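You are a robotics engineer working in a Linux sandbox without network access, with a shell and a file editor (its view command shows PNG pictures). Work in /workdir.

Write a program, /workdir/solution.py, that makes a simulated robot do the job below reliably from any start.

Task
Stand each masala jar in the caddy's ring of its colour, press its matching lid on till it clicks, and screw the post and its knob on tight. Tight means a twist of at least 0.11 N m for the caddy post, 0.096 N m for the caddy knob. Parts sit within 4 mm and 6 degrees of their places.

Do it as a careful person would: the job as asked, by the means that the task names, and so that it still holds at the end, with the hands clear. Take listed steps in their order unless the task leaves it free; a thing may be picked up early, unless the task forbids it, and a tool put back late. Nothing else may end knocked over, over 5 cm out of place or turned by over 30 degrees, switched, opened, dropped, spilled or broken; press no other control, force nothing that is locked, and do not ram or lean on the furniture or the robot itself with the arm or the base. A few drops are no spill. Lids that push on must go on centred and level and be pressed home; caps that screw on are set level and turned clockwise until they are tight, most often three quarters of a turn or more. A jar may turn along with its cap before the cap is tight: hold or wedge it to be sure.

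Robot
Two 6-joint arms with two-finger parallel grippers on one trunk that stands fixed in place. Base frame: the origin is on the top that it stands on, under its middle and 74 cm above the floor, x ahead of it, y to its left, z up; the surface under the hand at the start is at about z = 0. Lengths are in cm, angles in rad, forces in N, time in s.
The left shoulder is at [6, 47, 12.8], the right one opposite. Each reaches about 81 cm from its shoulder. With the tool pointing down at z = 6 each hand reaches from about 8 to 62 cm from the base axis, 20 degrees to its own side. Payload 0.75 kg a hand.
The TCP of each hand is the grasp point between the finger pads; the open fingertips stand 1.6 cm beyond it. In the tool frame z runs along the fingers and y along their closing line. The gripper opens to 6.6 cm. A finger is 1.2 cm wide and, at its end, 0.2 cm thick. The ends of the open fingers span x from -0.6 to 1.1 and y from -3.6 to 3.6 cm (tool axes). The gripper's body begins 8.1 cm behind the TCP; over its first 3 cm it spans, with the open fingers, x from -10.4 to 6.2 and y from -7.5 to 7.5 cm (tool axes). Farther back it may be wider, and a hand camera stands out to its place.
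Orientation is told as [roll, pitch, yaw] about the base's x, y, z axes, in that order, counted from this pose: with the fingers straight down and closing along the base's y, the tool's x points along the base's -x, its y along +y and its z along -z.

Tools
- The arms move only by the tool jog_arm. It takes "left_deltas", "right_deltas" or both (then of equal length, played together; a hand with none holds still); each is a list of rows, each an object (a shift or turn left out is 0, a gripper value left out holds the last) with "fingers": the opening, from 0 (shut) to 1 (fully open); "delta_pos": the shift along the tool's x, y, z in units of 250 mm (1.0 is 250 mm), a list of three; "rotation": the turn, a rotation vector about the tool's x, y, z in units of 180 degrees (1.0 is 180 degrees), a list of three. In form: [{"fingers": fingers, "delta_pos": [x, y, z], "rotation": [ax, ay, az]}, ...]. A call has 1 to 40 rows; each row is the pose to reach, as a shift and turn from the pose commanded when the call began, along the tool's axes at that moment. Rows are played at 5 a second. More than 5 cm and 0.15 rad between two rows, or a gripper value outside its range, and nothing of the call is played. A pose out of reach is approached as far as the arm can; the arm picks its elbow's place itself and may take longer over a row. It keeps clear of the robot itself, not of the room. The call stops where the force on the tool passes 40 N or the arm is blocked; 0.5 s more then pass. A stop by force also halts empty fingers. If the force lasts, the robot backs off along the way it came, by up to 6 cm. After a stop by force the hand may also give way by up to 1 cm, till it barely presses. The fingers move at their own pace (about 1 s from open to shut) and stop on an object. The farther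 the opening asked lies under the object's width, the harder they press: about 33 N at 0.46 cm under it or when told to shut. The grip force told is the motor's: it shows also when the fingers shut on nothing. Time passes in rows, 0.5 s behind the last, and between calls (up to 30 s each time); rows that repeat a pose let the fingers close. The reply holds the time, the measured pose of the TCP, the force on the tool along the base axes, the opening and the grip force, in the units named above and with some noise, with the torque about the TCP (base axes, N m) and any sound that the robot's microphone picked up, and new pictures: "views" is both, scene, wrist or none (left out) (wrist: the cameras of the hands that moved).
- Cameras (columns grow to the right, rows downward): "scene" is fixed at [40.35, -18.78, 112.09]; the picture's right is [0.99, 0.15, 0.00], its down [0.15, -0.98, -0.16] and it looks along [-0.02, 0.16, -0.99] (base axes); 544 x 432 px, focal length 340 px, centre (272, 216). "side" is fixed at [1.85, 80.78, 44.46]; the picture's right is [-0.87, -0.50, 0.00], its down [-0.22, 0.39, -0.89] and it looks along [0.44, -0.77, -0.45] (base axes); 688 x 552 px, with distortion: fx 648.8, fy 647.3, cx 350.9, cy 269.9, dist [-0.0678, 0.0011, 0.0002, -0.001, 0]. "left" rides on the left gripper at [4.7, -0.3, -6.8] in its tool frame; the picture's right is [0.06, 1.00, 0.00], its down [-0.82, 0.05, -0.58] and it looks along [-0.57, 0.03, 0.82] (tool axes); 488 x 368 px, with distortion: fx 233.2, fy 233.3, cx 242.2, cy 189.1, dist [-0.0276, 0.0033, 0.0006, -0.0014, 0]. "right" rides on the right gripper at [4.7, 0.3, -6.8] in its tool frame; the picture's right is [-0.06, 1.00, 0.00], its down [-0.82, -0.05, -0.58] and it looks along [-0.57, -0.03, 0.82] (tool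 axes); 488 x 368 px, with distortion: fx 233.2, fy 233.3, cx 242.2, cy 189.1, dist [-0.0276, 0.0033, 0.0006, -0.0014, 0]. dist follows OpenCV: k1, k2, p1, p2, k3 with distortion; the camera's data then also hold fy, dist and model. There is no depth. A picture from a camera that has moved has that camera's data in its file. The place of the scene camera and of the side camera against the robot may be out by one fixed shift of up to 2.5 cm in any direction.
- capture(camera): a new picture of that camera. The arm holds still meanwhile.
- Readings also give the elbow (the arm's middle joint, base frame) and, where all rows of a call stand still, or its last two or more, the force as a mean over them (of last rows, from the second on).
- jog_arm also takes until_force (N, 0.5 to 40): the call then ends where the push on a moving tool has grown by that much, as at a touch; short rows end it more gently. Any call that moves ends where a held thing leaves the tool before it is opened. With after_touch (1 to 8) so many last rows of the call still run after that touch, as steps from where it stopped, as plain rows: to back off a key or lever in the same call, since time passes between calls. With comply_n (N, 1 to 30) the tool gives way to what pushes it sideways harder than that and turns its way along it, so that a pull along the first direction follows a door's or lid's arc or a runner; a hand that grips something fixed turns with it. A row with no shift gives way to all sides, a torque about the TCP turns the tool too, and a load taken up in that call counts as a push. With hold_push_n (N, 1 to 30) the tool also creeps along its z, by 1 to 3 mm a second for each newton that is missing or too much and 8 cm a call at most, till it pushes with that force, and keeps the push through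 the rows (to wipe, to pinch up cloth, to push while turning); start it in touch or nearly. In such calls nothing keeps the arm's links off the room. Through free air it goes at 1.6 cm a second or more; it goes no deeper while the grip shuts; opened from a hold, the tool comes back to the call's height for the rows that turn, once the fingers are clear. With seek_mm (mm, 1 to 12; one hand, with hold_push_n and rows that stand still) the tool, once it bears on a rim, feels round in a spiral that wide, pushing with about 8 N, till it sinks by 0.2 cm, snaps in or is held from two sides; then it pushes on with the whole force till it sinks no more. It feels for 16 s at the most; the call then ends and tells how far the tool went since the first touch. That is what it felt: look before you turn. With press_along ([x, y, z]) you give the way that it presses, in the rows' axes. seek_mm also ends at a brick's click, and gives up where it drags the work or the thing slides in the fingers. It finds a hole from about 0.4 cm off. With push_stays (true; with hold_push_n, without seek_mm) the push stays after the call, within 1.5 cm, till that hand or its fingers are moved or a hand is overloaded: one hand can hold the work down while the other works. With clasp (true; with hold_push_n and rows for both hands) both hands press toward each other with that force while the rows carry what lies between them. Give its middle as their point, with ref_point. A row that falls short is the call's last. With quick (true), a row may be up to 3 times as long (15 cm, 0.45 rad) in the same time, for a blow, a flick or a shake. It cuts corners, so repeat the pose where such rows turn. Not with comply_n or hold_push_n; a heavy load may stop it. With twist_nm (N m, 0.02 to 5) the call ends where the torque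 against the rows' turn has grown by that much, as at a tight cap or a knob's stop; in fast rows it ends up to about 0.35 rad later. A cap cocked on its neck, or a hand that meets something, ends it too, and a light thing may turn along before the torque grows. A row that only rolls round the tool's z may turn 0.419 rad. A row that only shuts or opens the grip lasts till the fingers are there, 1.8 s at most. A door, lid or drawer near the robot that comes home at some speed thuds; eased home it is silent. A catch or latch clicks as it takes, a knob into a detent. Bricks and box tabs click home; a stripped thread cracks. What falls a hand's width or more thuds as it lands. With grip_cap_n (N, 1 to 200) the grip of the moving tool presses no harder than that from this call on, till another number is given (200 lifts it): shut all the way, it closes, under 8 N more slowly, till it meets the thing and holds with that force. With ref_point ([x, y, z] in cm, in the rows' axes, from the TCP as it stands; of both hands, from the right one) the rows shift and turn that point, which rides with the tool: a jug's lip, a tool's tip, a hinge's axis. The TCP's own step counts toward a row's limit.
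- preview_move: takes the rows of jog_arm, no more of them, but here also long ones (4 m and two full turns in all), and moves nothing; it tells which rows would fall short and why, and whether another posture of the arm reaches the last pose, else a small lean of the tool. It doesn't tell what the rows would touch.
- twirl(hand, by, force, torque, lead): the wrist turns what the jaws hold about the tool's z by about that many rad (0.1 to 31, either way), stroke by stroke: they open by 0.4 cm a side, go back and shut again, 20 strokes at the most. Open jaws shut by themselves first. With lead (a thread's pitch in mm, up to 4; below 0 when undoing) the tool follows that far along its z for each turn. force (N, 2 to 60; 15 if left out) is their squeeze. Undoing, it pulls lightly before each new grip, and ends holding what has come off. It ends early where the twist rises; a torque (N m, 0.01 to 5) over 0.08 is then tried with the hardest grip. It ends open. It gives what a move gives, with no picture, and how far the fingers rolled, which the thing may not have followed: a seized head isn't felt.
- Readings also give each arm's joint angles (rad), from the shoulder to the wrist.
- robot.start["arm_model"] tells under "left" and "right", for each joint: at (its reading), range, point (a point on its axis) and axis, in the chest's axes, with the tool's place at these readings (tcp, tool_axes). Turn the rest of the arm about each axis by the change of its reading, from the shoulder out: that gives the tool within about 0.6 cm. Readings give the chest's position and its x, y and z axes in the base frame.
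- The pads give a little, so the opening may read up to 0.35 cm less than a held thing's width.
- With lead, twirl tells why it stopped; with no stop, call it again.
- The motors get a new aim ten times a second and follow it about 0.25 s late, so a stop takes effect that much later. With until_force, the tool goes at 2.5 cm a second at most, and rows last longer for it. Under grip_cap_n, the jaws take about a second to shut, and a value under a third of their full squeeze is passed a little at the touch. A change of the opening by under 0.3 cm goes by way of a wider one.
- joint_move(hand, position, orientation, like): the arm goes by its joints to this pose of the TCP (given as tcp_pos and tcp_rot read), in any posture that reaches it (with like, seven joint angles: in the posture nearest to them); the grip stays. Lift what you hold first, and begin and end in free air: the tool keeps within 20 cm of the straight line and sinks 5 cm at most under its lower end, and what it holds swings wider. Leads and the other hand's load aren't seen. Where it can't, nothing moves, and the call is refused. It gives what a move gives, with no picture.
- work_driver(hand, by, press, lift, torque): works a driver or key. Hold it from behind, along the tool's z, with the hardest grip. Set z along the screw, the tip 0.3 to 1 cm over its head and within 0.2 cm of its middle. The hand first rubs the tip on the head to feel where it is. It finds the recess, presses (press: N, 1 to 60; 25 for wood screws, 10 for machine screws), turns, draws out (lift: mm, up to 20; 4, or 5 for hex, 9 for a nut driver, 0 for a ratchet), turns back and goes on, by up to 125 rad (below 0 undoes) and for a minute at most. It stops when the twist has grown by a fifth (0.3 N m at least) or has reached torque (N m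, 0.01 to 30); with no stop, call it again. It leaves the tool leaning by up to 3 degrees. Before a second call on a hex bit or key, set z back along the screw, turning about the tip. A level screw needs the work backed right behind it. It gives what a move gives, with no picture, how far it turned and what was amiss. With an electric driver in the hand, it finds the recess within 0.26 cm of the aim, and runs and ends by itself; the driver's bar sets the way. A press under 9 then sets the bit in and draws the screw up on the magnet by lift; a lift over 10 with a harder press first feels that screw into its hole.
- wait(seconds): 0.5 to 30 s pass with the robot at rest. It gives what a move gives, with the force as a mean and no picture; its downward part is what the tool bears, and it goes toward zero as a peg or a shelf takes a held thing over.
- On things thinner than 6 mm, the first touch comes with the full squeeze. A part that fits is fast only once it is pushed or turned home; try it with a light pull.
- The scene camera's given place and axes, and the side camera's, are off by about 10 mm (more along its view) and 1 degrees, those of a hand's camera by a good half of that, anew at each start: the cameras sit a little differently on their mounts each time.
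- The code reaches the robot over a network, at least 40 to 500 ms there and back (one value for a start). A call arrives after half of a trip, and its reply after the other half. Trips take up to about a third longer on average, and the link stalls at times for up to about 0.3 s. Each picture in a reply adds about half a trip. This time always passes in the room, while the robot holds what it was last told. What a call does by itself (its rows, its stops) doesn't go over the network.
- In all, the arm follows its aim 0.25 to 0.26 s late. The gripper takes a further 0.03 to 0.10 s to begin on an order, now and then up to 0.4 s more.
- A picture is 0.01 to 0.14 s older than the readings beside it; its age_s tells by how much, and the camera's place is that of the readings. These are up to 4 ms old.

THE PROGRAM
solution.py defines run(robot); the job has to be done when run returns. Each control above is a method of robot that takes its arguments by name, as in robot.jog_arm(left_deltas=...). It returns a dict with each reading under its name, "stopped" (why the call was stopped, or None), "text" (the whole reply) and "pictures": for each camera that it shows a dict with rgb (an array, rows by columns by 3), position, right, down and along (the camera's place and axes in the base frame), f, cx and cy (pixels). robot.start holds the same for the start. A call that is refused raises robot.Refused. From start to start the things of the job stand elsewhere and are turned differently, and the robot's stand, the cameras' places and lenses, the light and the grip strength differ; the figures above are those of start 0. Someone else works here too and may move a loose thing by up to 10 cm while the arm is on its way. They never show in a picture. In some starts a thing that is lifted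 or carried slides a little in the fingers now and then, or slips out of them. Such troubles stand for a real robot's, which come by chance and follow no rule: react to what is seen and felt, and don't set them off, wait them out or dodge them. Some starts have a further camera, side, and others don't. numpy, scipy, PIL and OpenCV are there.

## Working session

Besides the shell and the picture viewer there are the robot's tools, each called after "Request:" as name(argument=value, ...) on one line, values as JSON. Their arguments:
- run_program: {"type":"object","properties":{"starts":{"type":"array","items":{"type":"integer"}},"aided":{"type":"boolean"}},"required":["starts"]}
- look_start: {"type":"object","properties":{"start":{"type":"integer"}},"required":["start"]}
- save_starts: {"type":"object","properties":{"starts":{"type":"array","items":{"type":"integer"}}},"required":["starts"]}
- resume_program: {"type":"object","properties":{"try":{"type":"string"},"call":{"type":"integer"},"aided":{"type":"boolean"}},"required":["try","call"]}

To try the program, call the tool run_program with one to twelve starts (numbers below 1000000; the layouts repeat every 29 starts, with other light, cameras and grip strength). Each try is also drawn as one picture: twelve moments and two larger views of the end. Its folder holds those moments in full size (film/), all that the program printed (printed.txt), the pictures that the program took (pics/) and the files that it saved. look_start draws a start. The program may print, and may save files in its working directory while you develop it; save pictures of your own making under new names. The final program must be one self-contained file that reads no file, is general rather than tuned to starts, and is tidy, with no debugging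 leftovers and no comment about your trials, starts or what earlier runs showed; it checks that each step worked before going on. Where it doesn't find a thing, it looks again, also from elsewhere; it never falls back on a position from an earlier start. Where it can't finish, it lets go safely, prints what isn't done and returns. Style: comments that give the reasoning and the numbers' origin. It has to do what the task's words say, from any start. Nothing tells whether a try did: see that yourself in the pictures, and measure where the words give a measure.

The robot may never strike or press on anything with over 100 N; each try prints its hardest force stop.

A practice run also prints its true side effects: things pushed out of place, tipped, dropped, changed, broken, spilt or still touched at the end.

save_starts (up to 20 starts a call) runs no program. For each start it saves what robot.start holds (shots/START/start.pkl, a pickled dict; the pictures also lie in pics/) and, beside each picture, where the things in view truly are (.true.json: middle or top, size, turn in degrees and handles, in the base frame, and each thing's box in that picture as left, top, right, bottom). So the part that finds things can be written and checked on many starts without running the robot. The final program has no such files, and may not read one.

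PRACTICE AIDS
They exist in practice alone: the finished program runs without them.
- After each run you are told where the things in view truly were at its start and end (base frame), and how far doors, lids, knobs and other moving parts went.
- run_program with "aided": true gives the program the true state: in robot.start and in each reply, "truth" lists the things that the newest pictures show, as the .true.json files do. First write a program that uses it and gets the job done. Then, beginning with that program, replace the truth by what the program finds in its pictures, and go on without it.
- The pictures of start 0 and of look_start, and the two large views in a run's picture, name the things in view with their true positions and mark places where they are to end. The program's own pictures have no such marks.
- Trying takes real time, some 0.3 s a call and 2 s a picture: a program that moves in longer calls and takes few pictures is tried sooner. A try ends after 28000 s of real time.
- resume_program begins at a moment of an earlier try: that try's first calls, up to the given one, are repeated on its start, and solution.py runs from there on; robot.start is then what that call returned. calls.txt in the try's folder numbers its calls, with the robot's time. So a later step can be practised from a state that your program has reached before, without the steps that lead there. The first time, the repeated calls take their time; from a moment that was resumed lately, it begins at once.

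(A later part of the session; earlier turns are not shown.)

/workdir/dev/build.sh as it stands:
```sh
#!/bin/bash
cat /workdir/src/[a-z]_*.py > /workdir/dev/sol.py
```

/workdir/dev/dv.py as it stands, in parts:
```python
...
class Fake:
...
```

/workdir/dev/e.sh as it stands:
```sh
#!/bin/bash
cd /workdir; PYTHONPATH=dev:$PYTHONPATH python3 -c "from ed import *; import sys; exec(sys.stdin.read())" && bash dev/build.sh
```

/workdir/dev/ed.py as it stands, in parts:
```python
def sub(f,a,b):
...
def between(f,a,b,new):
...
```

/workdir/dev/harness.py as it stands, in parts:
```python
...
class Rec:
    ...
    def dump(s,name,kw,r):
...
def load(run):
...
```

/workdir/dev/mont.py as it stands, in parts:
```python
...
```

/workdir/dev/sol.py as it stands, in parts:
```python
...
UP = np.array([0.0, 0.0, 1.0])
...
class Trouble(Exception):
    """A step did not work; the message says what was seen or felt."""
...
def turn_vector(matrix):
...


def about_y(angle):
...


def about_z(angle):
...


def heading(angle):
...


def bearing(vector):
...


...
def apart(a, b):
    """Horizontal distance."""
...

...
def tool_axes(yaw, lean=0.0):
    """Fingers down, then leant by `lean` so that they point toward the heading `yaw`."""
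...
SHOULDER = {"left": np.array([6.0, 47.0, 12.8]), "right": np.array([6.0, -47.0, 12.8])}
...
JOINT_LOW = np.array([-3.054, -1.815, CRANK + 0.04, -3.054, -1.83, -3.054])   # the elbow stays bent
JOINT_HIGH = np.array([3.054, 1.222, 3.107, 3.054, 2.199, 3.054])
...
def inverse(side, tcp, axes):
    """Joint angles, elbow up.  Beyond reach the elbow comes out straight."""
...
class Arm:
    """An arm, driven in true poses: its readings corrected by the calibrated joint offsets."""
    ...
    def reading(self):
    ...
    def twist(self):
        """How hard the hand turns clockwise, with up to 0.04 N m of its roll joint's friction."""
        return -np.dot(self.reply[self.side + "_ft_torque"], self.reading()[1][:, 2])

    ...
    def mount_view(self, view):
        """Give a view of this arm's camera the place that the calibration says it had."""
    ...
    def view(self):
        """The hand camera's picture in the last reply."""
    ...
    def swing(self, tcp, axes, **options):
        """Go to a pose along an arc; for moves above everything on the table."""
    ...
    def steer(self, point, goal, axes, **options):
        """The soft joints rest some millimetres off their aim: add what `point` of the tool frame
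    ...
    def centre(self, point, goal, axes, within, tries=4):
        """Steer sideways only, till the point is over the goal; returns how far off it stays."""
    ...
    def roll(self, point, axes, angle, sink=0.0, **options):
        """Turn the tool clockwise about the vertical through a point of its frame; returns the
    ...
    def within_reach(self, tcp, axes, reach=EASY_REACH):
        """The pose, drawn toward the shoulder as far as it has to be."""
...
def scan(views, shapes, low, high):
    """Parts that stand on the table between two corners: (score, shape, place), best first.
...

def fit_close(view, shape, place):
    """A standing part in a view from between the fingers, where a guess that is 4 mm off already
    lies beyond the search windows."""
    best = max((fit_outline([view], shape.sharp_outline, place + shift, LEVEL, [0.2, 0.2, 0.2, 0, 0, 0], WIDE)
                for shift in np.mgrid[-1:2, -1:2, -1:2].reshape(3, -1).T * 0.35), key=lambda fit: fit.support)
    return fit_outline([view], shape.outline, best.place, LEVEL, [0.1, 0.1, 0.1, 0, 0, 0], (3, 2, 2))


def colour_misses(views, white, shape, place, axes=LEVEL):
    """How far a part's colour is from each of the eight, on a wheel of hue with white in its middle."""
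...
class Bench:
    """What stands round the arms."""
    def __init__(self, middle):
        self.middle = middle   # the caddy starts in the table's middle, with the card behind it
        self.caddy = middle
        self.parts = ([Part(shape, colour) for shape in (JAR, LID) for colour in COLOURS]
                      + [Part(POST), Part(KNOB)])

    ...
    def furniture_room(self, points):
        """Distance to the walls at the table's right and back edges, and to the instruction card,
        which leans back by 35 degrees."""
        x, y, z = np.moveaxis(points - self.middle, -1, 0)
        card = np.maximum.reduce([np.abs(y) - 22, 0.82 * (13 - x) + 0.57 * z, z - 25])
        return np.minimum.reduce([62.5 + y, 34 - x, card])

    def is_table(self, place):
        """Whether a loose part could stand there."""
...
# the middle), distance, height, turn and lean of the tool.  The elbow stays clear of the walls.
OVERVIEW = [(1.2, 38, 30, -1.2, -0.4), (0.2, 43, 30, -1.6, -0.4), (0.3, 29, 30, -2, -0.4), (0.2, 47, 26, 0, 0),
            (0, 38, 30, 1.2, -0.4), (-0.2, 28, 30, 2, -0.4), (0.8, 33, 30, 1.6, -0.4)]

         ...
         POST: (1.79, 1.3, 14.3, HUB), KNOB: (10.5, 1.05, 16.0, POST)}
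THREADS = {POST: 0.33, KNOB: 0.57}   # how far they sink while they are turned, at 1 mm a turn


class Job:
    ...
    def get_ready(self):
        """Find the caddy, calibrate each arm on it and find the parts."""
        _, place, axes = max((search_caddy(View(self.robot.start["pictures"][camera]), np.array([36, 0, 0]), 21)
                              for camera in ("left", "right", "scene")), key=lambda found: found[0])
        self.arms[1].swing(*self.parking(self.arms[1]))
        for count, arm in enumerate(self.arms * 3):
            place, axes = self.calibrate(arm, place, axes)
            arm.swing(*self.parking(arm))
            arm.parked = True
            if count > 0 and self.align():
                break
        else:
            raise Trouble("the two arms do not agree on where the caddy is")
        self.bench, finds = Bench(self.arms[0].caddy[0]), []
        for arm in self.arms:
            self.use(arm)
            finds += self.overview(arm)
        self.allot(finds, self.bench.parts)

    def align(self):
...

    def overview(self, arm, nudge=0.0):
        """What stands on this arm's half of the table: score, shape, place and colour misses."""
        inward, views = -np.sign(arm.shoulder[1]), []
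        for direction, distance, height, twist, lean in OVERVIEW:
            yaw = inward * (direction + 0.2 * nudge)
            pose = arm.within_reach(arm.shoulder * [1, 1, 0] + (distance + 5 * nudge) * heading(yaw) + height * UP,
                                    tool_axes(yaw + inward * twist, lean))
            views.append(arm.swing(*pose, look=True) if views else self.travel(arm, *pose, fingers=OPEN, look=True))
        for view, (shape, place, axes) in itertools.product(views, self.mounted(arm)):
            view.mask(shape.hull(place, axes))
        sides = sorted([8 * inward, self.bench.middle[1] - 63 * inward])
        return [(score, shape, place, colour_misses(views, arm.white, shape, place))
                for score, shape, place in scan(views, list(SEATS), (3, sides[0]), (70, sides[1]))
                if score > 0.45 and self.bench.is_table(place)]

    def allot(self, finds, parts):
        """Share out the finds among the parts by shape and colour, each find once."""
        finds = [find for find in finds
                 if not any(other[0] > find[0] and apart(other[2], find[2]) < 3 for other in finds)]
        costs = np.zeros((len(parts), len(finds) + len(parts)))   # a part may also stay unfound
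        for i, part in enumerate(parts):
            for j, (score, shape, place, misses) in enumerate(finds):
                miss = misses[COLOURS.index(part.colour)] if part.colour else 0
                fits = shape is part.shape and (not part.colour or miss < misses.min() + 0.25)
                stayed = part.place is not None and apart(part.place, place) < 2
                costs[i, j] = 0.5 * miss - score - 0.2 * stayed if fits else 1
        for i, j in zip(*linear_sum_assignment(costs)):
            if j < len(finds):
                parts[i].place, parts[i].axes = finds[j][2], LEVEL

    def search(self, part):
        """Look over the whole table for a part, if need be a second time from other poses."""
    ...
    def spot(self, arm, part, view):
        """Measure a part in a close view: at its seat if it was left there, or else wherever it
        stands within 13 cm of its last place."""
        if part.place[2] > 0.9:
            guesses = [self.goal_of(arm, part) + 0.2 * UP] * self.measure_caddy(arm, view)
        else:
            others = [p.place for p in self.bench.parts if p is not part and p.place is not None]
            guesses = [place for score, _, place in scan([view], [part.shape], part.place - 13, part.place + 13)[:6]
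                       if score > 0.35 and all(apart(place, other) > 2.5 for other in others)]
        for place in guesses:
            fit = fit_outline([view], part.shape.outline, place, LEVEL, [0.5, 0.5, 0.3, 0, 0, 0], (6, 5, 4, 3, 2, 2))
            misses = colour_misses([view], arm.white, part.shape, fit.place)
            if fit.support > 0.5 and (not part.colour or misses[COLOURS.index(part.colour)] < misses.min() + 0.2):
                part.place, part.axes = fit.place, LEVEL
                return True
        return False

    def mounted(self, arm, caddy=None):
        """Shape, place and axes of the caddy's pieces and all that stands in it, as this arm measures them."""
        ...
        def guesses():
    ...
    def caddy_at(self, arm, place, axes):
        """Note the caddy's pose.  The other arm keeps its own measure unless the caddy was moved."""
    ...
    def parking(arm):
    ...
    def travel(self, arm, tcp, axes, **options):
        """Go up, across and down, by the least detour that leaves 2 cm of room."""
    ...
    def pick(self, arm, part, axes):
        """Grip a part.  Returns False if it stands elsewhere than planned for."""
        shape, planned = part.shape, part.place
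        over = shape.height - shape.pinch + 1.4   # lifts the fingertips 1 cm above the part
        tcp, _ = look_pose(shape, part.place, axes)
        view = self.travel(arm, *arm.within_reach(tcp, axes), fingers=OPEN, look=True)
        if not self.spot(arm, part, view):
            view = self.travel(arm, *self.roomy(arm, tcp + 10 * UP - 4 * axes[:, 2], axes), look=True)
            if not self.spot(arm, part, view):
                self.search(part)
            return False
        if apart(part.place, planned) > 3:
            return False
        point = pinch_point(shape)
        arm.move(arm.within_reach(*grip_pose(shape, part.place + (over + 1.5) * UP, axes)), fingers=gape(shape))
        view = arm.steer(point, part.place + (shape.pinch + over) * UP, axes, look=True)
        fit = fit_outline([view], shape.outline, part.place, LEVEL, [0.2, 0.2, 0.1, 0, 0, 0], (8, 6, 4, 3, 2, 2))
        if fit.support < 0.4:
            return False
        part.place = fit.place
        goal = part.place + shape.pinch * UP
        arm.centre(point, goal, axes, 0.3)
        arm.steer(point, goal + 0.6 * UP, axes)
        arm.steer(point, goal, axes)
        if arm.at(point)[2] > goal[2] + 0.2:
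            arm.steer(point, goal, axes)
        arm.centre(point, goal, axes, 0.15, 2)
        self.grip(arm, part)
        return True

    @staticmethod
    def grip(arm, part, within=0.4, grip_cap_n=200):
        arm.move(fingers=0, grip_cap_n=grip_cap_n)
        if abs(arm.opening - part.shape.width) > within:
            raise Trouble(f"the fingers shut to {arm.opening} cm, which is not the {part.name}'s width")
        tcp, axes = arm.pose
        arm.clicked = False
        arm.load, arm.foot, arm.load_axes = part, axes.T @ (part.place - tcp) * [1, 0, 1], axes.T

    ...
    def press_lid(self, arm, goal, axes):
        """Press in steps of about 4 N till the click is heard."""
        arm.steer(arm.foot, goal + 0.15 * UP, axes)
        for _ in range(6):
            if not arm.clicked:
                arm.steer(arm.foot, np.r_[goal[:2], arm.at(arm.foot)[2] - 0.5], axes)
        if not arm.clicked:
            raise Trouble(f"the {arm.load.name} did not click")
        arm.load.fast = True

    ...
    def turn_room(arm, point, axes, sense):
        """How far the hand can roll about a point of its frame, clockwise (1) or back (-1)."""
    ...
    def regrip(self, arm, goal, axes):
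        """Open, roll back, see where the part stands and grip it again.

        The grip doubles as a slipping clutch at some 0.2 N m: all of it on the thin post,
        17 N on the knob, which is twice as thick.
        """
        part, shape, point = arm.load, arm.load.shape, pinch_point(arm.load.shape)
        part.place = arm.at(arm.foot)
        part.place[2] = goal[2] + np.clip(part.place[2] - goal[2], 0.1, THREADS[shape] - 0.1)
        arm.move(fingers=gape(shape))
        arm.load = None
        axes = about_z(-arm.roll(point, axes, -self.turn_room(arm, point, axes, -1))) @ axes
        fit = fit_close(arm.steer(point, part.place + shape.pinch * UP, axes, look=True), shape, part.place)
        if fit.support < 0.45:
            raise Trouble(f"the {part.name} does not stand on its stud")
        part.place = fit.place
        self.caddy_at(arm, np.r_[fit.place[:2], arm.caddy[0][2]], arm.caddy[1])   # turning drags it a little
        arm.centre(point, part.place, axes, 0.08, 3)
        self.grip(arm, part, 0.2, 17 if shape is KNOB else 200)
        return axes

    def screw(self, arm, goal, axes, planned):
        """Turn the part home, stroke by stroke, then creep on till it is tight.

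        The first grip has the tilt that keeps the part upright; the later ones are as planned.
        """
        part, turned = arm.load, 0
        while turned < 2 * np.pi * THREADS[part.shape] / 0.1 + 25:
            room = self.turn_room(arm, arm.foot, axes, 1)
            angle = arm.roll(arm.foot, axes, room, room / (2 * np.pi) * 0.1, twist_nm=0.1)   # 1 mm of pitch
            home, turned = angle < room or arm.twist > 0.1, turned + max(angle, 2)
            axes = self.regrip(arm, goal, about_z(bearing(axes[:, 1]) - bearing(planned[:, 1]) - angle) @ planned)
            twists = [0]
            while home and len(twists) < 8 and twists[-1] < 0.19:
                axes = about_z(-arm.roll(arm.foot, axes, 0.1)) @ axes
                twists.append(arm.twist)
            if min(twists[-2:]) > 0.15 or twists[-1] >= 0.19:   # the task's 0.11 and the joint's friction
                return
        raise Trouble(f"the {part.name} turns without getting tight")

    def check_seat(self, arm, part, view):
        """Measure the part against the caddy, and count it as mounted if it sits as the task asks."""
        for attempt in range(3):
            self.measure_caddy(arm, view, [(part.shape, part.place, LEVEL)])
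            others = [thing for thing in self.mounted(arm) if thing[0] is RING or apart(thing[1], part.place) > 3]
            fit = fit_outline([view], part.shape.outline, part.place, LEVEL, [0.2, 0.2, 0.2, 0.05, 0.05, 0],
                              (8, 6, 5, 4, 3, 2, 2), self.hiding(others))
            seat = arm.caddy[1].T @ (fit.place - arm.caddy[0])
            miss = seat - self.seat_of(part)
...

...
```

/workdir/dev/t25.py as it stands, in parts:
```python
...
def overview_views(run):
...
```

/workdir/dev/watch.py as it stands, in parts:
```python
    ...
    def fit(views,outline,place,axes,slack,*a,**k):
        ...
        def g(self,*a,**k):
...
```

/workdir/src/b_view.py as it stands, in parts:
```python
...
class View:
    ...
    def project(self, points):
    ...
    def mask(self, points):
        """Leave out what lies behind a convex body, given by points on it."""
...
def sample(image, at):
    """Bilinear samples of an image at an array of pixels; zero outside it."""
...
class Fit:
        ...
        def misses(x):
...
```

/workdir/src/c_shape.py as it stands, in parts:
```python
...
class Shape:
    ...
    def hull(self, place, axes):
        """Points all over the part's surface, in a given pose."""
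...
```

```bash
cd /workdir; cat > dev/cover3.py <<'EOF'
import sys; sys.path.insert(0,'/workdir/dev')
from dv import *
import itertools
st=pickle.load(open('/workdir/shots/0/start.pkl','rb'))
G0=np.mgrid[5:70:2.,-68:8:2.,0:1].reshape(3,-1).T
S=SHOULDER['right']
roi=(apart(G0,S)>12)&(apart(G0,S)<65)&(np.hypot(G0[:,0],G0[:,1])>8)&~((G0[:,0]>48)&(G0[:,1]>-20))&(apart(G0,np.array([38,-2,0]))>13)
G=G0[roi]
a=Arm(Fake(st),'right'); v=a.view()
def seen(pose,H,r):
    v.joints=inverse('right',*pose); a.mount_view(v)
    P=np.array([r*heading(k*1.57)+z*UP for k in range(4) for z in np.linspace(0,H,4)])
    ok=(sample(v.clear,v.project(G[:,None]+P))>.5).mean(1)*(sample(v.clear,v.project(G+H/2*UP))>.5)
    return ok*(np.linalg.norm(v.eye-G,axis=1)<56)
def pose(b,r,z,tw,lean): return a.within_reach(S*[1,1,0]+r*heading(b)+z*UP,tool_axes(b+tw,lean))
def both(p): return np.array([seen(p,11.5,1),seen(p,4,3)])
cur=sum(both(pose(*k)) for k in OVERVIEW)
def show(c):
    for m in c:
        M=np.full(len(G0),-1.); M[roi]=m; M=M.reshape(33,38)[::-1,::-1]
        print('\n'.join(''.join(' ' if x<0 else str(min(int(x*2),9)) for x in row) for row in M[:]) if 0 else '', end='')
    A=[np.full(len(G0),-1.) for _ in c]
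    for M,m in zip(A,c): M[roi]=m
    for r0,r1 in zip(*[M.reshape(33,38)[::-1,::-1] for M in A]): print(*(''.join(' ' if x<0 else str(min(int(x*2),9)) for x in row) for row in (r0,r1)),sep='   |')
show(cur)
C=[];K=[]
for k in itertools.product([-.2,-.1,0,.1,.2,.3,.4,.6,.8,1.,1.2],[28,33,38,43,48,52],[24,27,30],[-2,-1.6,-1.2,-.8,-.4,0,.4,.8,1.2,1.6,2],[-.4,-.2,0,.2,.4]):
    p=pose(*k); q=inverse('right',*p)
    corner=S+30*about_z(q[0])@about_y(q[1])[:,2]
    body=p[0]+np.array([[-12,7.5,-8],[-12,-7.5,-8],[6,7.5,-8],[6,-7.5,-8]])@p[1].T
    if q[2]<.45 or q[4]>2.1 or corner[1]<-51 or body[:,1].min()<-55 or body[:,0].max()>63 or np.hypot(body[:,0],body[:,1]).min()<10 or np.hypot(*p[0][:2])<15: continue
    C.append(both(p)); K.append(k)
C=np.array(C); val=lambda w:(w/(w+.5)*(1+(G[:,0]>52))).sum((-1,-2))
for n in range(2):
    i=val(cur+C).argmax(); cur=cur+C[i]; print(K[i],val(cur)); show(cur)
EOF
python3 dev/cover3.py
```

```text
                   6532222100001333      |                   7653334311114456   
                6666642222211114455544   |                7777754334311124677775
             2347777764333211246666653   |             3467777755434323346778775
             2336777755533223467777763   |             3457888766544335557888876
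             2345777755551455577777653   |             4457787766645455677888876
             3345788866675556678877653   |             5557787766765666677888775
             5456778877776666678877653   |             8897888877776666677888775
             7778878878876576688777553   |             9999988888776667788887765
             8899999888876677788777553   |             9999999888766677788887755
             8999999988766668888776654   |             9999999987766667888877755
             9999999988766667887776655   |             9999999997765556777777777
         56899999999987555554666677776   |         78999999999987555555567777777
          6899999999877544444677788775   |          7999999999987555566777778877
           888999999987656777788888775   |           999999999998777777788888876
           777999999998777888888887755   |           889999999999777888888888775
           777999999999777788888887765   |           789999999999877788888888775
           667999999998755777788877665   |           779999999999887777788887766
           455899988887555566777777665   |           568999988887666667777777766
           556899888888755666666565555   |           578999988887765666667777555
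          4456899888888757766666554444   |          5577999888887767776666655555
         44456798888888887776665554443   |         45577999888888777877666555444
0       444456787888888998777665544443   |1       445577999888888888887766554444
1122 444444456787878878998877755544433   |1222 444444577998887888998888765554444
22223344444466777776879999877553444433   |22223344444678898877778999877774544444
22223344444456667755879999775554444433   |22223344444678998776679999986665544444
33323344444456767677789998655542444433   |33223344444678997777779999776655444444
3444444444445678877779987    442444433   |3333444444457899987887999    654444444
33444444444457778777777        3444433   |44444444444577999777878        3344444
3334444444455777566654          344433   |4444444444556788877787          344444
3333444444455577566553          334333   |4444444444556687777666          234444
333334444445556655544            23333   |444444444455667765553            33444
23   3444445555454344            11231   |34   4444455665755443            23332
       33333354333333            11111   |       44455555454443            22211
(0.2, 28, 30, 0, -0.2) 1944.7767581604699
                   8754444322223333      |                   9875556533335456   
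                8888864444433336655544   |                9999976556533346877775
             4569999986555433468666653   |             5689999977656545568878775
             4558999977755445688777763   |             5679999988766557779888876
             4567999977773677799777653   |             6679999988867677888888876
             5567999988897778898877653   |             7779999988987888888888775
             7678999999998888898877653   |             9999999999998888897888775
             9999999999998798898777553   |             9999999999998889998887765
             8999999999998899998777553   |             9999999999988899998887755
             8999999999988889988776654   |             9999999999988889998877755
             9999999999988889987776655   |             9999999999987778877777777
         56899999999999777776766677776   |         78999999999999777776667777777
          6899999999999766665677788786   |          7999999999999777788877778998
           888999999999878999788889987   |           999999999999999999988899998
           777999999999999999888999977   |           889999999999999999989999997
           777999999999999999999999987   |           789999999999999999999999997
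           667999999999977999999999887   |           779999999999999999999999988
           566999989999777788999999887   |           779999999999888889999999988
           678999999999977888888787777   |           799999999999987888889999777
          5678999999999979988888776656   |          7799999999999989998888877777
         55578999999999999998887776655   |         67799999999999999999888777666
0       455578999999999999999887766655   |1       567799999999999999999988776665
1122 444455568999999999999999877655554   |1222 445556799999999999999999987765555
22223344445578999998999999998663444433   |22223344555899999999999999998886655444
22223344444568889977989999775554444433   |22223344455899999987899999986665544444
33323344444568878677789998655542444433   |33223344455899999888779999776655444444
3444444444445678877779987    442444433   |3333444444568999987887999    654444444
33444444444457778777777        3444433   |44444444444577999777878        3344444
3334444444455777566654          344433   |4444444444556788877787          344444
3333444444455577566553          334333   |4444444444556687777666          234444
333334444445556655544            23333   |444444444455667765553            33444
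23   3444445555454344            11231   |34   4444455665755443            23332
       33333354333333            11111   |       44455555454443            22211
(0, 28, 30, 2, -0.4) 1978.3466342872093
                   8754444323323333      |                   9986677655555456   
                8888865556544446655544   |                9999998778755567877775
             4569999997666644678666653   |             5689999999878767789878775
             4558999999876666898777763   |             5679999999988779999888876
             4567999999995899999777653   |             6679999999989899999988876
             5567999999999999999877653   |             7779999999999999999988775
             7678999999999999999877653   |             9999999999999999999988775
             9999999999999999999977553   |             9999999999999999999997765
             8999999999999999999977553   |             9999999999999999999997755
             8999999999999999999976654   |             9999999999999999999997755
             9999999999999999999986655   |             9999999999999999999998777
         56899999999999779998988787776   |         78999999999999779998889998777
          6899999999999767887899999786   |          7999999999999789999999999998
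           999999999999999999999999987   |           999999999999999999999999998
           999999999999999999999999977   |           999999999999999999999999997
           999999999999999999999999987   |           999999999999999999999999997
           889999999999999999999999987   |           999999999999999999999999998
           788999999999999999999999987   |           999999999999999999999999999
           899999999999999999999999997   |           999999999999999999999999999
          7799999999999999999999998776   |          9999999999999999999999999998
         67799999999999999999999998876   |         89999999999999999999999999887
0       466789999999999999999999988876   |1       789999999999999999999999998887
1122 444466789999999999999999899877775   |1222 445778999999999999999999999987777
22223344446799999999999999998675666655   |22223344677999999999999999998897877666
22223344445689999999999999775566666655   |22223344577999999999999999986676766666
33323344444689999899999998655564666655   |33223344467999999999999999776666666666
3444444444456899999999997    454666655   |3333444445689999999999999    656666666
33444444444568899999999        5666655   |44444444445799999999999        4566666
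3334444444456889788876          566555   |4444444444678999999999          566666
3333444444456788788763          555554   |4444444444577899999887          456666
333334444445568777755            34443   |444444444455789987764            55665
23   3444445566666554            32331   |34   4444455687977553            45553
       33333355445433            21111   |       44455557675543            33332
```

```bash
cd /workdir; grep -n -B12 -A6 "fell short" runs/031_start105/detail.txt | cut -c1-170 | head -70; grep -n "out of reach\|body" runs/031_start105/replies.txt | cut -c1-700
```

```text
331-  [225] steer r 0.13 t -0.01 z 0.48 ang 0.011 F [8.1, 8.3, 4.5]
332-  [226] steer r -0.11 t -0.01 z 0.05 ang 0.012 F [9.2, 8.2, 5.4] heard: snap
333-[228 t=442.9] check_seat right blue lid 
334-  [228] fit fit_caddy: d [ 0.034  0.004 -0.021] turn [ 0.    -0.     0.069] sup 0.68 n 159 sd [0.05  0.078 0.161]
335-  [228] fit check_seat: d [0.081 0.086 0.008] turn [-0.181  1.516 -0.   ] sup 0.83 n 81 sd [0.088 0.09  0.228]
336-  seat off [-0.074  0.016  0.   ] tilt 0.0 true [48.7, -6.5, 8.6] tilt 0
337-[228 t=442.9] recover
338-[228 t=442.9] trip white lid
339-[228 t=442.9] plan white lid
340-  plan right lean 0.25 yaws -0.69 0.97 from [ 18.151 -36.638   0.2  ] wait None
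341-[228 t=442.9] pick right white lid 
342-  [229] fit spot: d [ 0.146 -0.083 -0.264] turn [0. 0. 0.] sup 0.95 n 93 sd [0.09  0.078 0.237]
343:  TROUBLE in pick the right arm fell short of its aim
344:  TROUBLE in trip the right arm fell short of its aim
345-[230 t=449.5] recover
346-[233 t=452.6] trip white lid
347-[233 t=452.6] plan white lid
348-  plan right lean 0.25 yaws -0.87 0.97 from [ 18.003 -36.822  -0.064] wait None
349-[233 t=452.6] pick right white lid 
350-  [234] fit spot: d [ 0.041 -0.132 -0.24 ] turn [0. 0. 0.] sup 0.92 n 90 sd [0.071 0.079 0.218]
351:  TROUBLE in pick the right arm fell short of its aim
352:  TROUBLE in trip the right arm fell short of its aim
353-[235 t=457.4] recover
354-[238 t=460.4] trip white lid
355-[238 t=460.4] plan white lid
356-  plan right lean 0.25 yaws -0.87 0.97 from [ 17.997 -36.816  -0.04 ] wait None
357-[238 t=460.4] pick right white lid 
358-  [239] fit spot: d [ 0.145 -0.065 -0.275] turn [0. 0. 0.] sup 0.88 n 87 sd [0.076 0.087 0.23 ]
231:230 t=449.5 pick jog_arm {'right_deltas': 1} | [17.95, -36.16, 8.4] [0.038, -0.274, -0.704] F[0.4, -0.3, 1.9] T[-0.1, 0.04, -0.04] w3.19 g0.0 | right hand out of reach, approached as far as the arm can: row 1 (row 1: the arm would meet the robot's body; short by 0.9 cm and 0.0 rad)
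236:235 t=457.4 pick jog_arm {'right_deltas': 1} | [18.6, -36.6, 7.41] [0.031, -0.279, -0.875] F[-0.6, 1.2, 2.0] T[-0.1, 0.07, -0.05] w3.19 g0.0 | right hand out of reach, approached as far as the arm can: row 1 (row 1: the arm would meet the robot's body; short by 0.4 cm and 0.0 rad)
```

```bash
cd /workdir; grep -n -A14 "trip yellow jar" runs/031_start105/detail.txt | cut -c1-170 | head -50;  grep -n -A8 "trip blue jar" runs/031_start103/detail.txt | cut -c1-170 | head -30
```

```text
110:[93 t=192.7] trip yellow jar
111-[93 t=192.7] plan yellow jar
112-  plan left lean 0.00 yaws -0.68 -1.34 from [46.678 14.399  0.2  ] wait [17.     0.535  0.   ]
113-[94 t=197.5] pick left yellow jar 
114-  [95] fit spot: d [-0.216  0.068  0.375] turn [-0. -0. -0.] sup 0.93 n 99 sd [0.073 0.056 0.232]
115-  [97] steer r -0.18 t 0.05 z -0.48 ang 0.009 F [3.6, -3.5, 1.5]
116-  [97] fit pick: d [-0.017  0.012 -0.059] turn [ 0. -0. -0.] sup 0.93 n 100 sd [0.051 0.045 0.112]
117-  [98] steer r 0.17 t 0.05 z 0.80 ang 0.010 F [1.2, -0.7, 2.7]
118-  [99] steer r 0.04 t 0.07 z 0.01 ang 0.010 F [1.5, -1.3, 1.9]
119-  width 5.35 grip 32.8
120-[100 t=206.8] put_down left  
121-  [101] load: d [-0.021  0.049  0.096] turn [-0.17  0.2   0.  ] foot [0.292 0.049 6.036] at [17.2    0.356  3.612]
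122-  [102] steer r -0.03 t -0.00 z -0.09 ang 0.015 F [-0.8, -1.2, 3.0]
123-  [103] steer r 0.11 t -0.07 z -0.06 ang 0.007 F [-0.4, -1.7, 2.1]
124-  [104] steer r 0.07 t 0.01 z 0.23 ang 0.008 F [0.3, -0.9, 9.6]
--
127:[106 t=217.6] trip yellow jar
128-[106 t=217.6] plan yellow jar
129-  plan right lean 0.00 yaws 1.00 0.71 from [30.224 -9.517 -0.19 ] wait None
130-[107 t=222.6] pick right yellow jar 
131-  [108] fit spot: d [ 0.149 -0.144  0.186] turn [ 0. -0. -0.] sup 1.00 n 50 sd [0.332 0.394 0.827]
132-[108 t=226.5] recover
133:[108 t=226.5] trip yellow jar
134-[108 t=226.5] plan yellow jar
135-  plan right lean 0.00 yaws 1.34 0.71 from [17.373  0.377  0.386] wait None
136-[108 t=226.5] pick right yellow jar 
137-  [109] fit spot: d [-0.053  0.189 -0.552] turn [ 0.  0. -0.] sup 0.79 n 85 sd [0.072 0.063 0.287]
138-  [111] steer r 0.05 t -0.02 z -0.12 ang 0.011 F [0.7, 1.2, 1.4]
139-  [111] fit pick: d [-0.079 -0.295 -0.039] turn [ 0. -0.  0.] sup 0.03 n 3 sd [0.497 0.695 0.957]
140-[111 t=232.9] recover
141:[111 t=232.9] trip yellow jar
142-[111 t=232.9] plan yellow jar
143-  plan right lean 0.00 yaws 1.34 0.71 from [17.247  0.736 -0.352] wait None
144-[111 t=232.9] pick right yellow jar 
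145-  [112] fit spot: d [ 0.11   0.013 -0.005] turn [ 0. -0. -0.] sup 1.00 n 92 sd [0.065 0.083 0.215]
146-[112 t=236.3] recover
147:[112 t=236.3] trip yellow jar
148-[112 t=236.3] plan yellow jar
149-  plan right lean 0.00 yaws 1.43 0.71 from [13.022  3.525  0.195] wait None
150-[112 t=236.3] pick right yellow jar 
151-  [113] fit spot: d [ 0.126 -0.057  0.079] turn [ 0. -0. -0.] sup 0.92 n 98 sd [0.053 0.055 0.217]
152-  [115] steer r -0.15 t -0.10 z -0.23 ang 0.008 F [0.2, 2.5, 1.3]
153-  [115] fit pick: d [-0.04  -0.015 -0.125] turn [ 0.  0. -0.] sup 0.96 n 103 sd [0.037 0.037 0.101]
154-  [116] steer r 0.00 t -0.16 z 0.19 ang 0.009 F [0.8, 2.1, 1.2]
155-  [117] steer r 0.06 t -0.10 z 0.03 ang 0.010 F [0.4, 2.8, 2.1]
156-  width 5.38 grip 32.5
157-[118 t=245.9] bring_over right 
158-  [119] load: d [-0.035  0.016  0.086] turn [ 0.175 -0.297 -0.   ] foot [0.284 0.016 6.188] at [41.952 -5.457  9.685]
159-  [119] fit fit_caddy: d [0.067 0.066 0.018] turn [-0.     0.     0.042] sup 0.78 n 248 sd [0.033 0.04  0.09 ]
160-  [119] fit bring_over: d [ 0.023 -0.017 -0.06 ] turn [-0. -0.  0.] sup 0.91 n 106 sd [0.075 0.071 0.19 ]
2:[28 t=86.3] trip blue jar
3-[28 t=86.3] plan blue jar
4-  plan right lean 0.35 yaws 0.65 0.92 from [ 43.463 -18.599   0.2  ] wait None
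5-[28 t=86.3] pick right blue jar 
6-  [29] fit spot: d [-0.095 -0.161 -0.001] turn [ 0.  0. -0.] sup 0.78 n 83 sd [0.119 0.082 0.203]
7-  [31] steer r 0.31 t 0.11 z 0.45 ang 0.013 F [-0.3, 1.5, 2.6]
8-  [31] fit pick: d [-0.113 -0.033 -0.123] turn [-0. -0.  0.] sup 0.14 n 15 sd [0.26  0.113 0.211]
9-[31 t=96.2] recover
10:[31 t=96.2] trip blue jar
11-[31 t=96.2] plan blue jar
12-  plan right lean 0.35 yaws 0.65 0.92 from [ 43.628 -18.5     0.199] wait None
13-[31 t=96.2] pick right blue jar 
14-  [32] fit spot: d [-0.106 -0.036  0.258] turn [-0. -0. -0.] sup 0.84 n 89 sd [0.115 0.044 0.16 ]
15-[32 t=99.1] recover
16:[32 t=99.1] trip blue jar
17-[32 t=99.1] plan blue jar
18-  plan right lean 0.35 yaws 1.40 0.92 from [ 45.828 -23.676   0.458] wait None
19-[32 t=99.1] pick right blue jar 
20-  [33] fit spot: d [ 0.055 -0.159  0.235] turn [-0. -0. -0.] sup 0.78 n 83 sd [0.06  0.142 0.192]
21-  [35] steer r 0.01 t 0.06 z -0.08 ang 0.013 F [1.0, 0.2, 2.6]
22-  [35] fit pick: d [ 0.028  0.09  -0.023] turn [ 0. -0. -0.] sup 0.62 n 66 sd [0.045 0.081 0.09 ]
23-  [36] steer r 0.01 t -0.04 z 0.02 ang 0.010 F [1.2, 0.4, 3.2]
24-  [37] steer r 0.00 t -0.04 z -0.00 ang 0.011 F [0.5, -0.3, 2.0]
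```

```bash
cd /workdir; cat dev/ed.py; dev/e.sh <<'EOF'
# --- the back wall is measured
sub(E,'''def fit_close(view, shape, place):''','''def find_wall(views, middle):
    """The x of the table's back edge, 34 to 40 cm behind the caddy: the line, to both sides of
    the card, across which the colour changes most."""
    grid = np.moveaxis(np.mgrid[32:42:0.25, -60:61:2, 0:1], 0, -1)[:, :, 0]
    grid, change = grid[:, np.abs(grid[0, :, 1]) > 24] + middle * [1, 1, 0], 0
    for view in views:
        lab, clear = (sample(image, view.project(grid)) for image in (view.lab, view.clear))
        change = change + ((lab[4:] - lab[:-4]) * (clear[4:] * clear[:-4])[..., None]).sum(1)
    return grid[2 + np.linalg.norm(change, axis=1).argmax(), 0, 0]


def fit_close(view, shape, place):''')
sub(F,'''        self.middle = middle   # the caddy starts in the table's middle, with the card behind it
        self.caddy = middle
''','''        self.caddy = self.middle = middle   # the caddy starts midway between the table's ends
        self.wall = middle[0] + 34          # as near as it can be, till it is measured
        self.blanks = []                    # shapes and places of finds that a close look disproved
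''')
sub(F,'''        x, y, z = np.moveaxis(points - self.middle, -1, 0)
        card = np.maximum.reduce([np.abs(y) - 22, 0.82 * (13 - x) + 0.57 * z, z - 25])
        return np.minimum.reduce([62.5 + y, 34 - x, card])''','''        x, y, z = np.moveaxis(points - [self.wall, self.middle[1], 0], -1, 0)
        card = np.maximum.reduce([np.abs(y) - 22, 0.82 * (-21 - x) + 0.57 * z, z - 25])
        return np.minimum.reduce([62.5 + y, -x, card])''')
sub(G,'''OVERVIEW = [(1.2, 38, 30, -1.2, -0.4), (0.2, 43, 30, -1.6, -0.4), (0.3, 29, 30, -2, -0.4), (0.2, 47, 26, 0, 0),
            (0, 38, 30, 1.2, -0.4), (-0.2, 28, 30, 2, -0.4), (0.8, 33, 30, 1.6, -0.4)]''','''OVERVIEW = [(1.2, 38, 30, -1.2, -0.4), (0.2, 43, 30, -1.6, -0.4), (0.3, 29, 30, -2, -0.4), (0.2, 28, 30, 0, -0.2),
            (0.2, 47, 26, 0, 0), (0, 38, 30, 1.2, -0.4), (-0.2, 28, 30, 2, -0.4), (0.8, 33, 30, 1.6, -0.4)]''')
sub(G,'''        self.bench, finds = Bench(self.arms[0].caddy[0]), []
        for arm in self.arms:
            self.use(arm)
            finds += self.overview(arm)
        self.allot(finds, self.bench.parts)
''','''        self.bench = Bench(self.arms[0].caddy[0])
        left, right = views = [self.overview(arm) for arm in self.arms]
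        self.bench.wall = find_wall(left + right, self.bench.middle) - 0.5
        self.allot(sum(map(self.finds, self.arms, views), []), self.bench.parts)
''')
between(G,'''    def overview(self, arm, nudge=0.0):''','''    def allot(self''','''    def overview(self, arm, nudge=0.0):
        """Views that cover this arm's half of the table."""
        self.use(arm)
        inward, views = -np.sign(arm.shoulder[1]), []
        for direction, distance, height, twist, lean in OVERVIEW:
            yaw = inward * (direction + 0.2 * nudge)
            pose = arm.within_reach(arm.shoulder * [1, 1, 0] + (distance + 5 * nudge) * heading(yaw) + height * UP,
                                    tool_axes(yaw + inward * twist, lean))
            views.append(arm.swing(*pose, look=True) if views else self.travel(arm, *pose, fingers=OPEN, look=True))
        return views

    def finds(self, arm, views):
        """What stands on this arm's half of the table: score, shape, place and colour misses."""
        for view, (shape, place, axes) in itertools.product(views, self.mounted(arm)):
            view.mask(shape.hull(place, axes))
        inward = -np.sign(arm.shoulder[1])
        sides = sorted([8 * inward, self.bench.middle[1] - 63 * inward])
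        return [(score, shape, place, colour_misses(views, arm.white, shape, place))
                for score, shape, place in scan(views, list(SEATS), (3, sides[0]), (self.bench.wall, sides[1]))
                if score > 0.45 and self.bench.is_table(place)
                and not any(shape is blank and apart(place, where) < 2 for blank, where in self.bench.blanks)]

''')
sub(G,'''                self.use(arm)
                self.allot(self.overview(arm, nudge), [p for p in self.bench.parts if p.seat is None and (
                    p.place is None or p.place[1] * arm.shoulder[1] > 0)])''','''                self.allot(self.finds(arm, self.overview(arm, nudge)), [
                    p for p in self.bench.parts if p.seat is None and (p.place is None or p.place[1] * arm.shoulder[1] > 0)])''')
sub(G,'''            if not self.spot(arm, part, view):
                self.search(part)
''','''            if not self.spot(arm, part, view):
                self.bench.blanks.append((shape, planned))
                self.search(part)
''')
sub(G,'''                       if score > 0.35 and all(apart(place, other) > 2.5 for other in others)]
''','''                       if score > 0.35 and self.bench.is_table(place) and all(apart(place, p) > 2.5 for p in others)]
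            guesses.sort(key=lambda place: apart(place, part.place) > 1.5)
''')
# --- pressing by force
sub(G,'''        """Press in steps of about 4 N till the click is heard."""
        arm.steer(arm.foot, goal + 0.15 * UP, axes)
        for _ in range(6):
            if not arm.clicked:
''','''        """Press in steps of 2 to 4 N till the click is heard, which takes up to 20 N."""
        arm.steer(arm.foot, goal + 0.15 * UP, axes)
        for _ in range(14):
            if not arm.clicked and arm.push < 26:
''')
# --- regrip and tighten
sub(G,'''    def grip(arm, part, within=0.4, grip_cap_n=200):''','''    def grip(arm, part, grip_cap_n=200):''')
sub(G,'''part.shape.width) > within:''','''part.shape.width) > 0.4:''')
sub(G,'''        if fit.support < 0.45:
            raise Trouble(f"the {part.name} does not stand on its stud")
        part.place = fit.place
        self.caddy_at(arm, np.r_[fit.place[:2], arm.caddy[0][2]], arm.caddy[1])   # turning drags it a little
        arm.centre(point, part.place, axes, 0.08, 3)
        self.grip(arm, part, 0.2, 17 if shape is KNOB else 200)
''','''        if fit.support < 0.25:
            raise Trouble(f"the {part.name} does not stand on its stud")
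        if fit.support > 0.4:
            part.place = fit.place
        self.caddy_at(arm, np.r_[part.place[:2], arm.caddy[0][2]], arm.caddy[1])   # turning drags it a little
        arm.centre(point, part.place, axes, 0.08, 3)
        self.grip(arm, part, 17 if shape is KNOB else 200)
''')
between(G,'''    def screw(self, arm, goal, axes, planned):''','''    def check_seat''','''    def screw(self, arm, goal, axes, planned):
        """Turn the part home, stroke by stroke, then creep on till it is tight.

        The first grip has the tilt that keeps the part upright; the later ones are as planned.
        """
        part, turned = arm.load, 0
        while turned < 2 * np.pi * THREADS[part.shape] / 0.1 + 25:
            room = self.turn_room(arm, arm.foot, axes, 1)
            angle = arm.roll(arm.foot, axes, room, room / (2 * np.pi) * 0.1, twist_nm=0.09)   # 1 mm of pitch
            home, turned = angle < room or arm.twist > 0.07, turned + max(angle, 2)
            axes = self.regrip(arm, goal, about_z(bearing(axes[:, 1]) - bearing(planned[:, 1]) - angle) @ planned)
            twists = [0]
            while home and len(twists) < 12 and twists[-1] < TIGHT:
                axes = about_z(-arm.roll(arm.foot, axes, 0.07, rest=3)) @ axes
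                twists.append(arm.twist)
            # A weak grip slips on the thin post sooner.  The knob's twist then finishes it, as it
            # passes through the post's thread as well.
            if twists[-1] >= TIGHT or part.shape is POST and np.median(twists[-5:]) > 0.09:
                return
        raise Trouble(f"the {part.name} turns without getting tight")

''')
sub(G,'''THREADS = {POST: 0.33, KNOB: 0.57}   # how far they sink while they are turned, at 1 mm a turn
''','''THREADS = {POST: 0.33, KNOB: 0.57}   # how far they sink while they are turned, at 1 mm a turn
TIGHT = 0.15   # N m: the task's 0.11, and 0.04 for the doubt in the reading
''')
sub(D,'''        """How hard the hand turns clockwise, with up to 0.04 N m of its roll joint's friction."""
        return -np.dot(self.reply[self.side + "_ft_torque"], self.reading()[1][:, 2])''','''        """How hard the hand has last turned clockwise, less the 0.035 N m of its roll joint's friction."""
        return -np.dot(self.reply[self.side + "_ft_torque"], self.reading()[1][:, 2]) - 0.035''')
EOF
cat > /tmp/w.py <<'EOF'
import sys; sys.path.insert(0,'/workdir/dev')
from t25 import *
for r in ['031_start103','031_start104','031_start105','031_start106','030_start102','027_start3','028_start5']:
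    try: job,VV=overview_views(r)
    except Exception as e: print(r,e); continue
    print(r,job.bench.middle,[find_wall(v,job.bench.middle) for v in (VV['left'][-7:],VV['right'][-7:],VV['left'][-7:]+VV['right'][-7:])])
EOF
python3 /tmp/w.py
```

```text
def sub(f,a,b):
    s=open(f).read(); assert s.count(a)==1,(f,a[:60],s.count(a)); open(f,'w').write(s.replace(a,b))
def between(f,a,b,new):
    s=open(f).read(); assert s.count(a)==1,(f,a[:60],s.count(a)); i=s.index(a); j=s.index(b,i); open(f,'w').write(s[:i]+new+s[j:])
import glob
A,B,C,D,E,F,G=sorted(glob.glob('/workdir/src/[a-z]_*.py'))[:7]
031_start103 [35.283  3.938 -0.089] [np.float64(74.78273863659031), np.float64(74.53273863659031), np.float64(74.53273863659031)]
031_start104 [38.986 -6.221 -0.003] [np.float64(73.4857136772545), np.float64(74.4857136772545), np.float64(73.4857136772545)]
031_start105 [39.647 -6.465  0.014] [np.float64(74.14656910962681), np.float64(74.14656910962681), np.float64(74.14656910962681)]
031_start106 [ 39.475 -11.448  -0.04 ] [np.float64(74.22490335897842), np.float64(73.97490335897842), np.float64(74.22490335897842)]
030_start102 [39.627 -1.053  0.01 ] [np.float64(74.62660620504872), np.float64(74.62660620504872), np.float64(74.62660620504872)]
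027_start3 [40.104  3.787 -0.008] [np.float64(74.60391787455208), np.float64(75.60391787455208), np.float64(74.60391787455208)]
028_start5 [38.396 -2.266 -0.013] [np.float64(73.89577123160379), np.float64(74.64577123160379), np.float64(74.14577123160379)]
```

```bash
cd /workdir; dev/e.sh <<'EOF'
sub(G,'''        left, right = views = [self.overview(arm) for arm in self.arms]
        self.bench.wall = find_wall(left + right, self.bench.middle) - 0.5
        self.allot(sum(map(self.finds, self.arms, views), []), self.bench.parts)
''','''        finds = []
        for nudge in (0, 1):   # a part that is not known could be knocked over
            if any(part.place is None for part in self.bench.parts):
                left, right = (self.overview(arm, nudge) for arm in self.arms)
                self.bench.wall = find_wall(left + right, self.bench.middle) - 0.5
                finds += self.finds(self.arms[0], left) + self.finds(self.arms[1], right)
                self.allot(finds, self.bench.parts)
''')
sub(G,'''                if score > 0.45 and self.bench.is_table(place)
                and not any(shape is blank and apart(place, where) < 2 for blank, where in self.bench.blanks)]
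''','''                if score > 0.45 and self.bench.is_table(place)]
''')
sub(G,'''                costs[i, j] = 0.5 * miss - score - 0.2 * stayed if fits else 1
''','''                blanks = sum(apart(blank, place) < 2 for blank in part.blanks)
                costs[i, j] = 0.5 * miss - score - 0.2 * stayed + 0.25 * blanks if fits else 1
''')
sub(G,'''self.bench.blanks.append((shape, planned))''','''part.blanks.append(planned)''')
sub(F,'''        self.blanks = []                    # shapes and places of finds that a close look disproved
''','')
sub(F,'''        self.troubles = 0
''','''        self.blanks = []    # places where a close look did not find it
        self.troubles = 0
''')
EOF
sed -i 's/p.troubles=getattr(p,.troubles.,0)/p.troubles=getattr(p,"troubles",0); p.blanks=getattr(p,"blanks",[])/' dev/watch.py
sed -i 's/^    for a in job.arms: a.lean=getattr(a,.lean.,None)/&\n    job.bench.wall=getattr(job.bench,"wall",74.)/' dev/watch.py; tail -8 dev/watch.py
cat > solution.py <<'EOF'
import sys; sys.path.insert(0,'/workdir/dev')
from watch import *
def run(robot):
    job=Job(robot); arm=job.arms[1]; arm.swing(*job.parking(arm)); g=np.random.default_rng(0); out=[]
    while len(out)<330:
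        b=g.uniform(-.5,1.9); r=g.uniform(12,21); z=g.uniform(2.4,12); yaw=b+g.uniform(-2.5,2.5); lean=g.uniform(-.45,.55); w=g.choice([3.2,6.6])
        p=arm.shoulder*[1,1,0]+r*heading(b)+z*UP; ax=tool_axes(yaw,lean); q=inverse('right',p,ax)
        if not((q>JOINT_LOW+.1)&(q<JOINT_HIGH-.1)).all(): continue
        s,sa=arm.aim; way=[(arm.shoulder*[1,1,0]+30*heading(b)+20*UP,tool_axes(b)),(p+10*heading(b)+6*UP,ax),(p,ax)]
        rows=[{"delta_pos":(sa.T@(t-s)/25).tolist(),"rotation":(turn_vector(sa.T@a)/np.pi).tolist(),"fingers":w/6.6} for t,a in way]
        try: t=robot.preview_move(right_deltas=rows)['text']
        except robot.Refused as e: t='REFUSED '+str(e)
        out.append((p,ax,w,(b,r,z,yaw,lean),t))
    pickle.dump(out,open('prev.pkl','wb'))
    for o in out[:4]: print(o[3],o[4][:400])
EOF
```

```text
def shape_named(n): return getattr(sol,n.upper())
def resume(robot,run,n):
    rec,job=restore(robot,run,n); job.robot=rec
    for a in job.arms: a.robot=rec; a.clicked=False; a.picture=getattr(a,"picture",None)
    for a in job.arms: a.lean=getattr(a,'lean',None)
    job.bench.wall=getattr(job.bench,"wall",74.)
    for p in job.bench.parts: p.fast=getattr(p,'fast',False); p.troubles=getattr(p,"troubles",0); p.blanks=getattr(p,"blanks",[])
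    install(rec); return rec,job
```

Request:
run_program(starts=[0])

```text
start 0: the program ran to its end; ended at 97 s after 331 calls; force stops 0; side effects: none; picture: runs/032_start0/film.png
truly, at the start (base frame, cm): spice caddy middle [38.1, 3.8, 1.5], turned -89.0 degrees; masala jar middle [37.1, -17.5, 3.6], turned -90.0 degrees; masala jar middle [46.9, 33.1, 3.6], turned -50.0 degrees; masala jar middle [17.2, 32.2, 3.2], turned -63.0 degrees; masala jar middle [63.5, -38.9, 3.2], turned 54.0 degrees; masala jar middle [65.6, 31.8, 3.2], turned -177.0 degrees; masala jar middle [48.5, -49.0, 3.2], turned 138.0 degrees; masala jar middle [28.9, 37.7, 3.6], turned -28.0 degrees; masala jar middle [44.9, -25.5, 3.6], turned 73.0 degrees; masala jar lid middle [17.0, 21.0, 1.5], turned 1.0 degrees; masala jar lid middle [32.1, -36.3, 1.9], turned 77.0 degrees; masala jar lid middle [19.7, -45.5, 1.5], turned 85.0 degrees; masala jar lid middle [49.0, 45.1, 1.9], turned 18.0 degrees; masala jar lid middle [17.6, -27.6, 1.5], turned -98.0 degrees; masala jar lid middle [40.4, 45.7, 1.9], turned 92.0 degrees; masala jar lid middle [36.1, -25.6, 1.9], turned -10.0 degrees
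truly, at the end (base frame, cm): spice caddy middle [38.1, 3.8, 1.5], turned -89.0 degrees; masala jar middle [37.1, -17.5, 3.6], turned -90.0 degrees; masala jar middle [46.9, 33.1, 3.6], turned -50.0 degrees; masala jar middle [17.2, 32.2, 3.2], turned -63.0 degrees; masala jar middle [63.5, -38.9, 3.2], turned 54.0 degrees; masala jar middle [65.6, 31.8, 3.2], turned -177.0 degrees; masala jar middle [48.5, -49.0, 3.2], turned 138.0 degrees; masala jar middle [28.9, 37.7, 3.6], turned -28.0 degrees; masala jar middle [44.9, -25.5, 3.6], turned 73.0 degrees; masala jar lid middle [17.0, 21.0, 1.5], turned 1.0 degrees; masala jar lid middle [32.1, -36.3, 1.9], turned 77.0 degrees; masala jar lid middle [19.7, -45.5, 1.5], turned 85.0 degrees; masala jar lid middle [49.0, 45.1, 1.9], turned 18.0 degrees; masala jar lid middle [17.6, -27.6, 1.5], turned -98.0 degrees; masala jar lid middle [40.4, 45.7, 1.9], turned 92.0 degrees; masala jar lid middle [36.1, -25.6, 1.9], turned -10.0 degrees
(1.0287080495714902, 14.428080423874832, 2.793345829787469, -1.388653772785864, 0.3632702392002724) every row is in reach
(0.9559258618412316, 18.565469048855984, 7.61879991806806, 3.1312879807800726, 0.36585355412153214) every row is in reach
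(-0.49342759959164456, 19.716638489288123, 2.7224215229324575, 0.6548496325580755, -0.274344379397441) every row is in reach
(0.79950692859782, 14.697407014836463, 6.4577973234975214, -1.5588947156748652, -0.32571672350043607) right hand would fall short: row 3 (row 3: the arm would meet the robot's body; short by 0.8 cm and 0.0 rad; no clear posture reaches the last pose from here; it does with the tool turned by [0.0, 0.489, 0.175] rad about the base axes)
```

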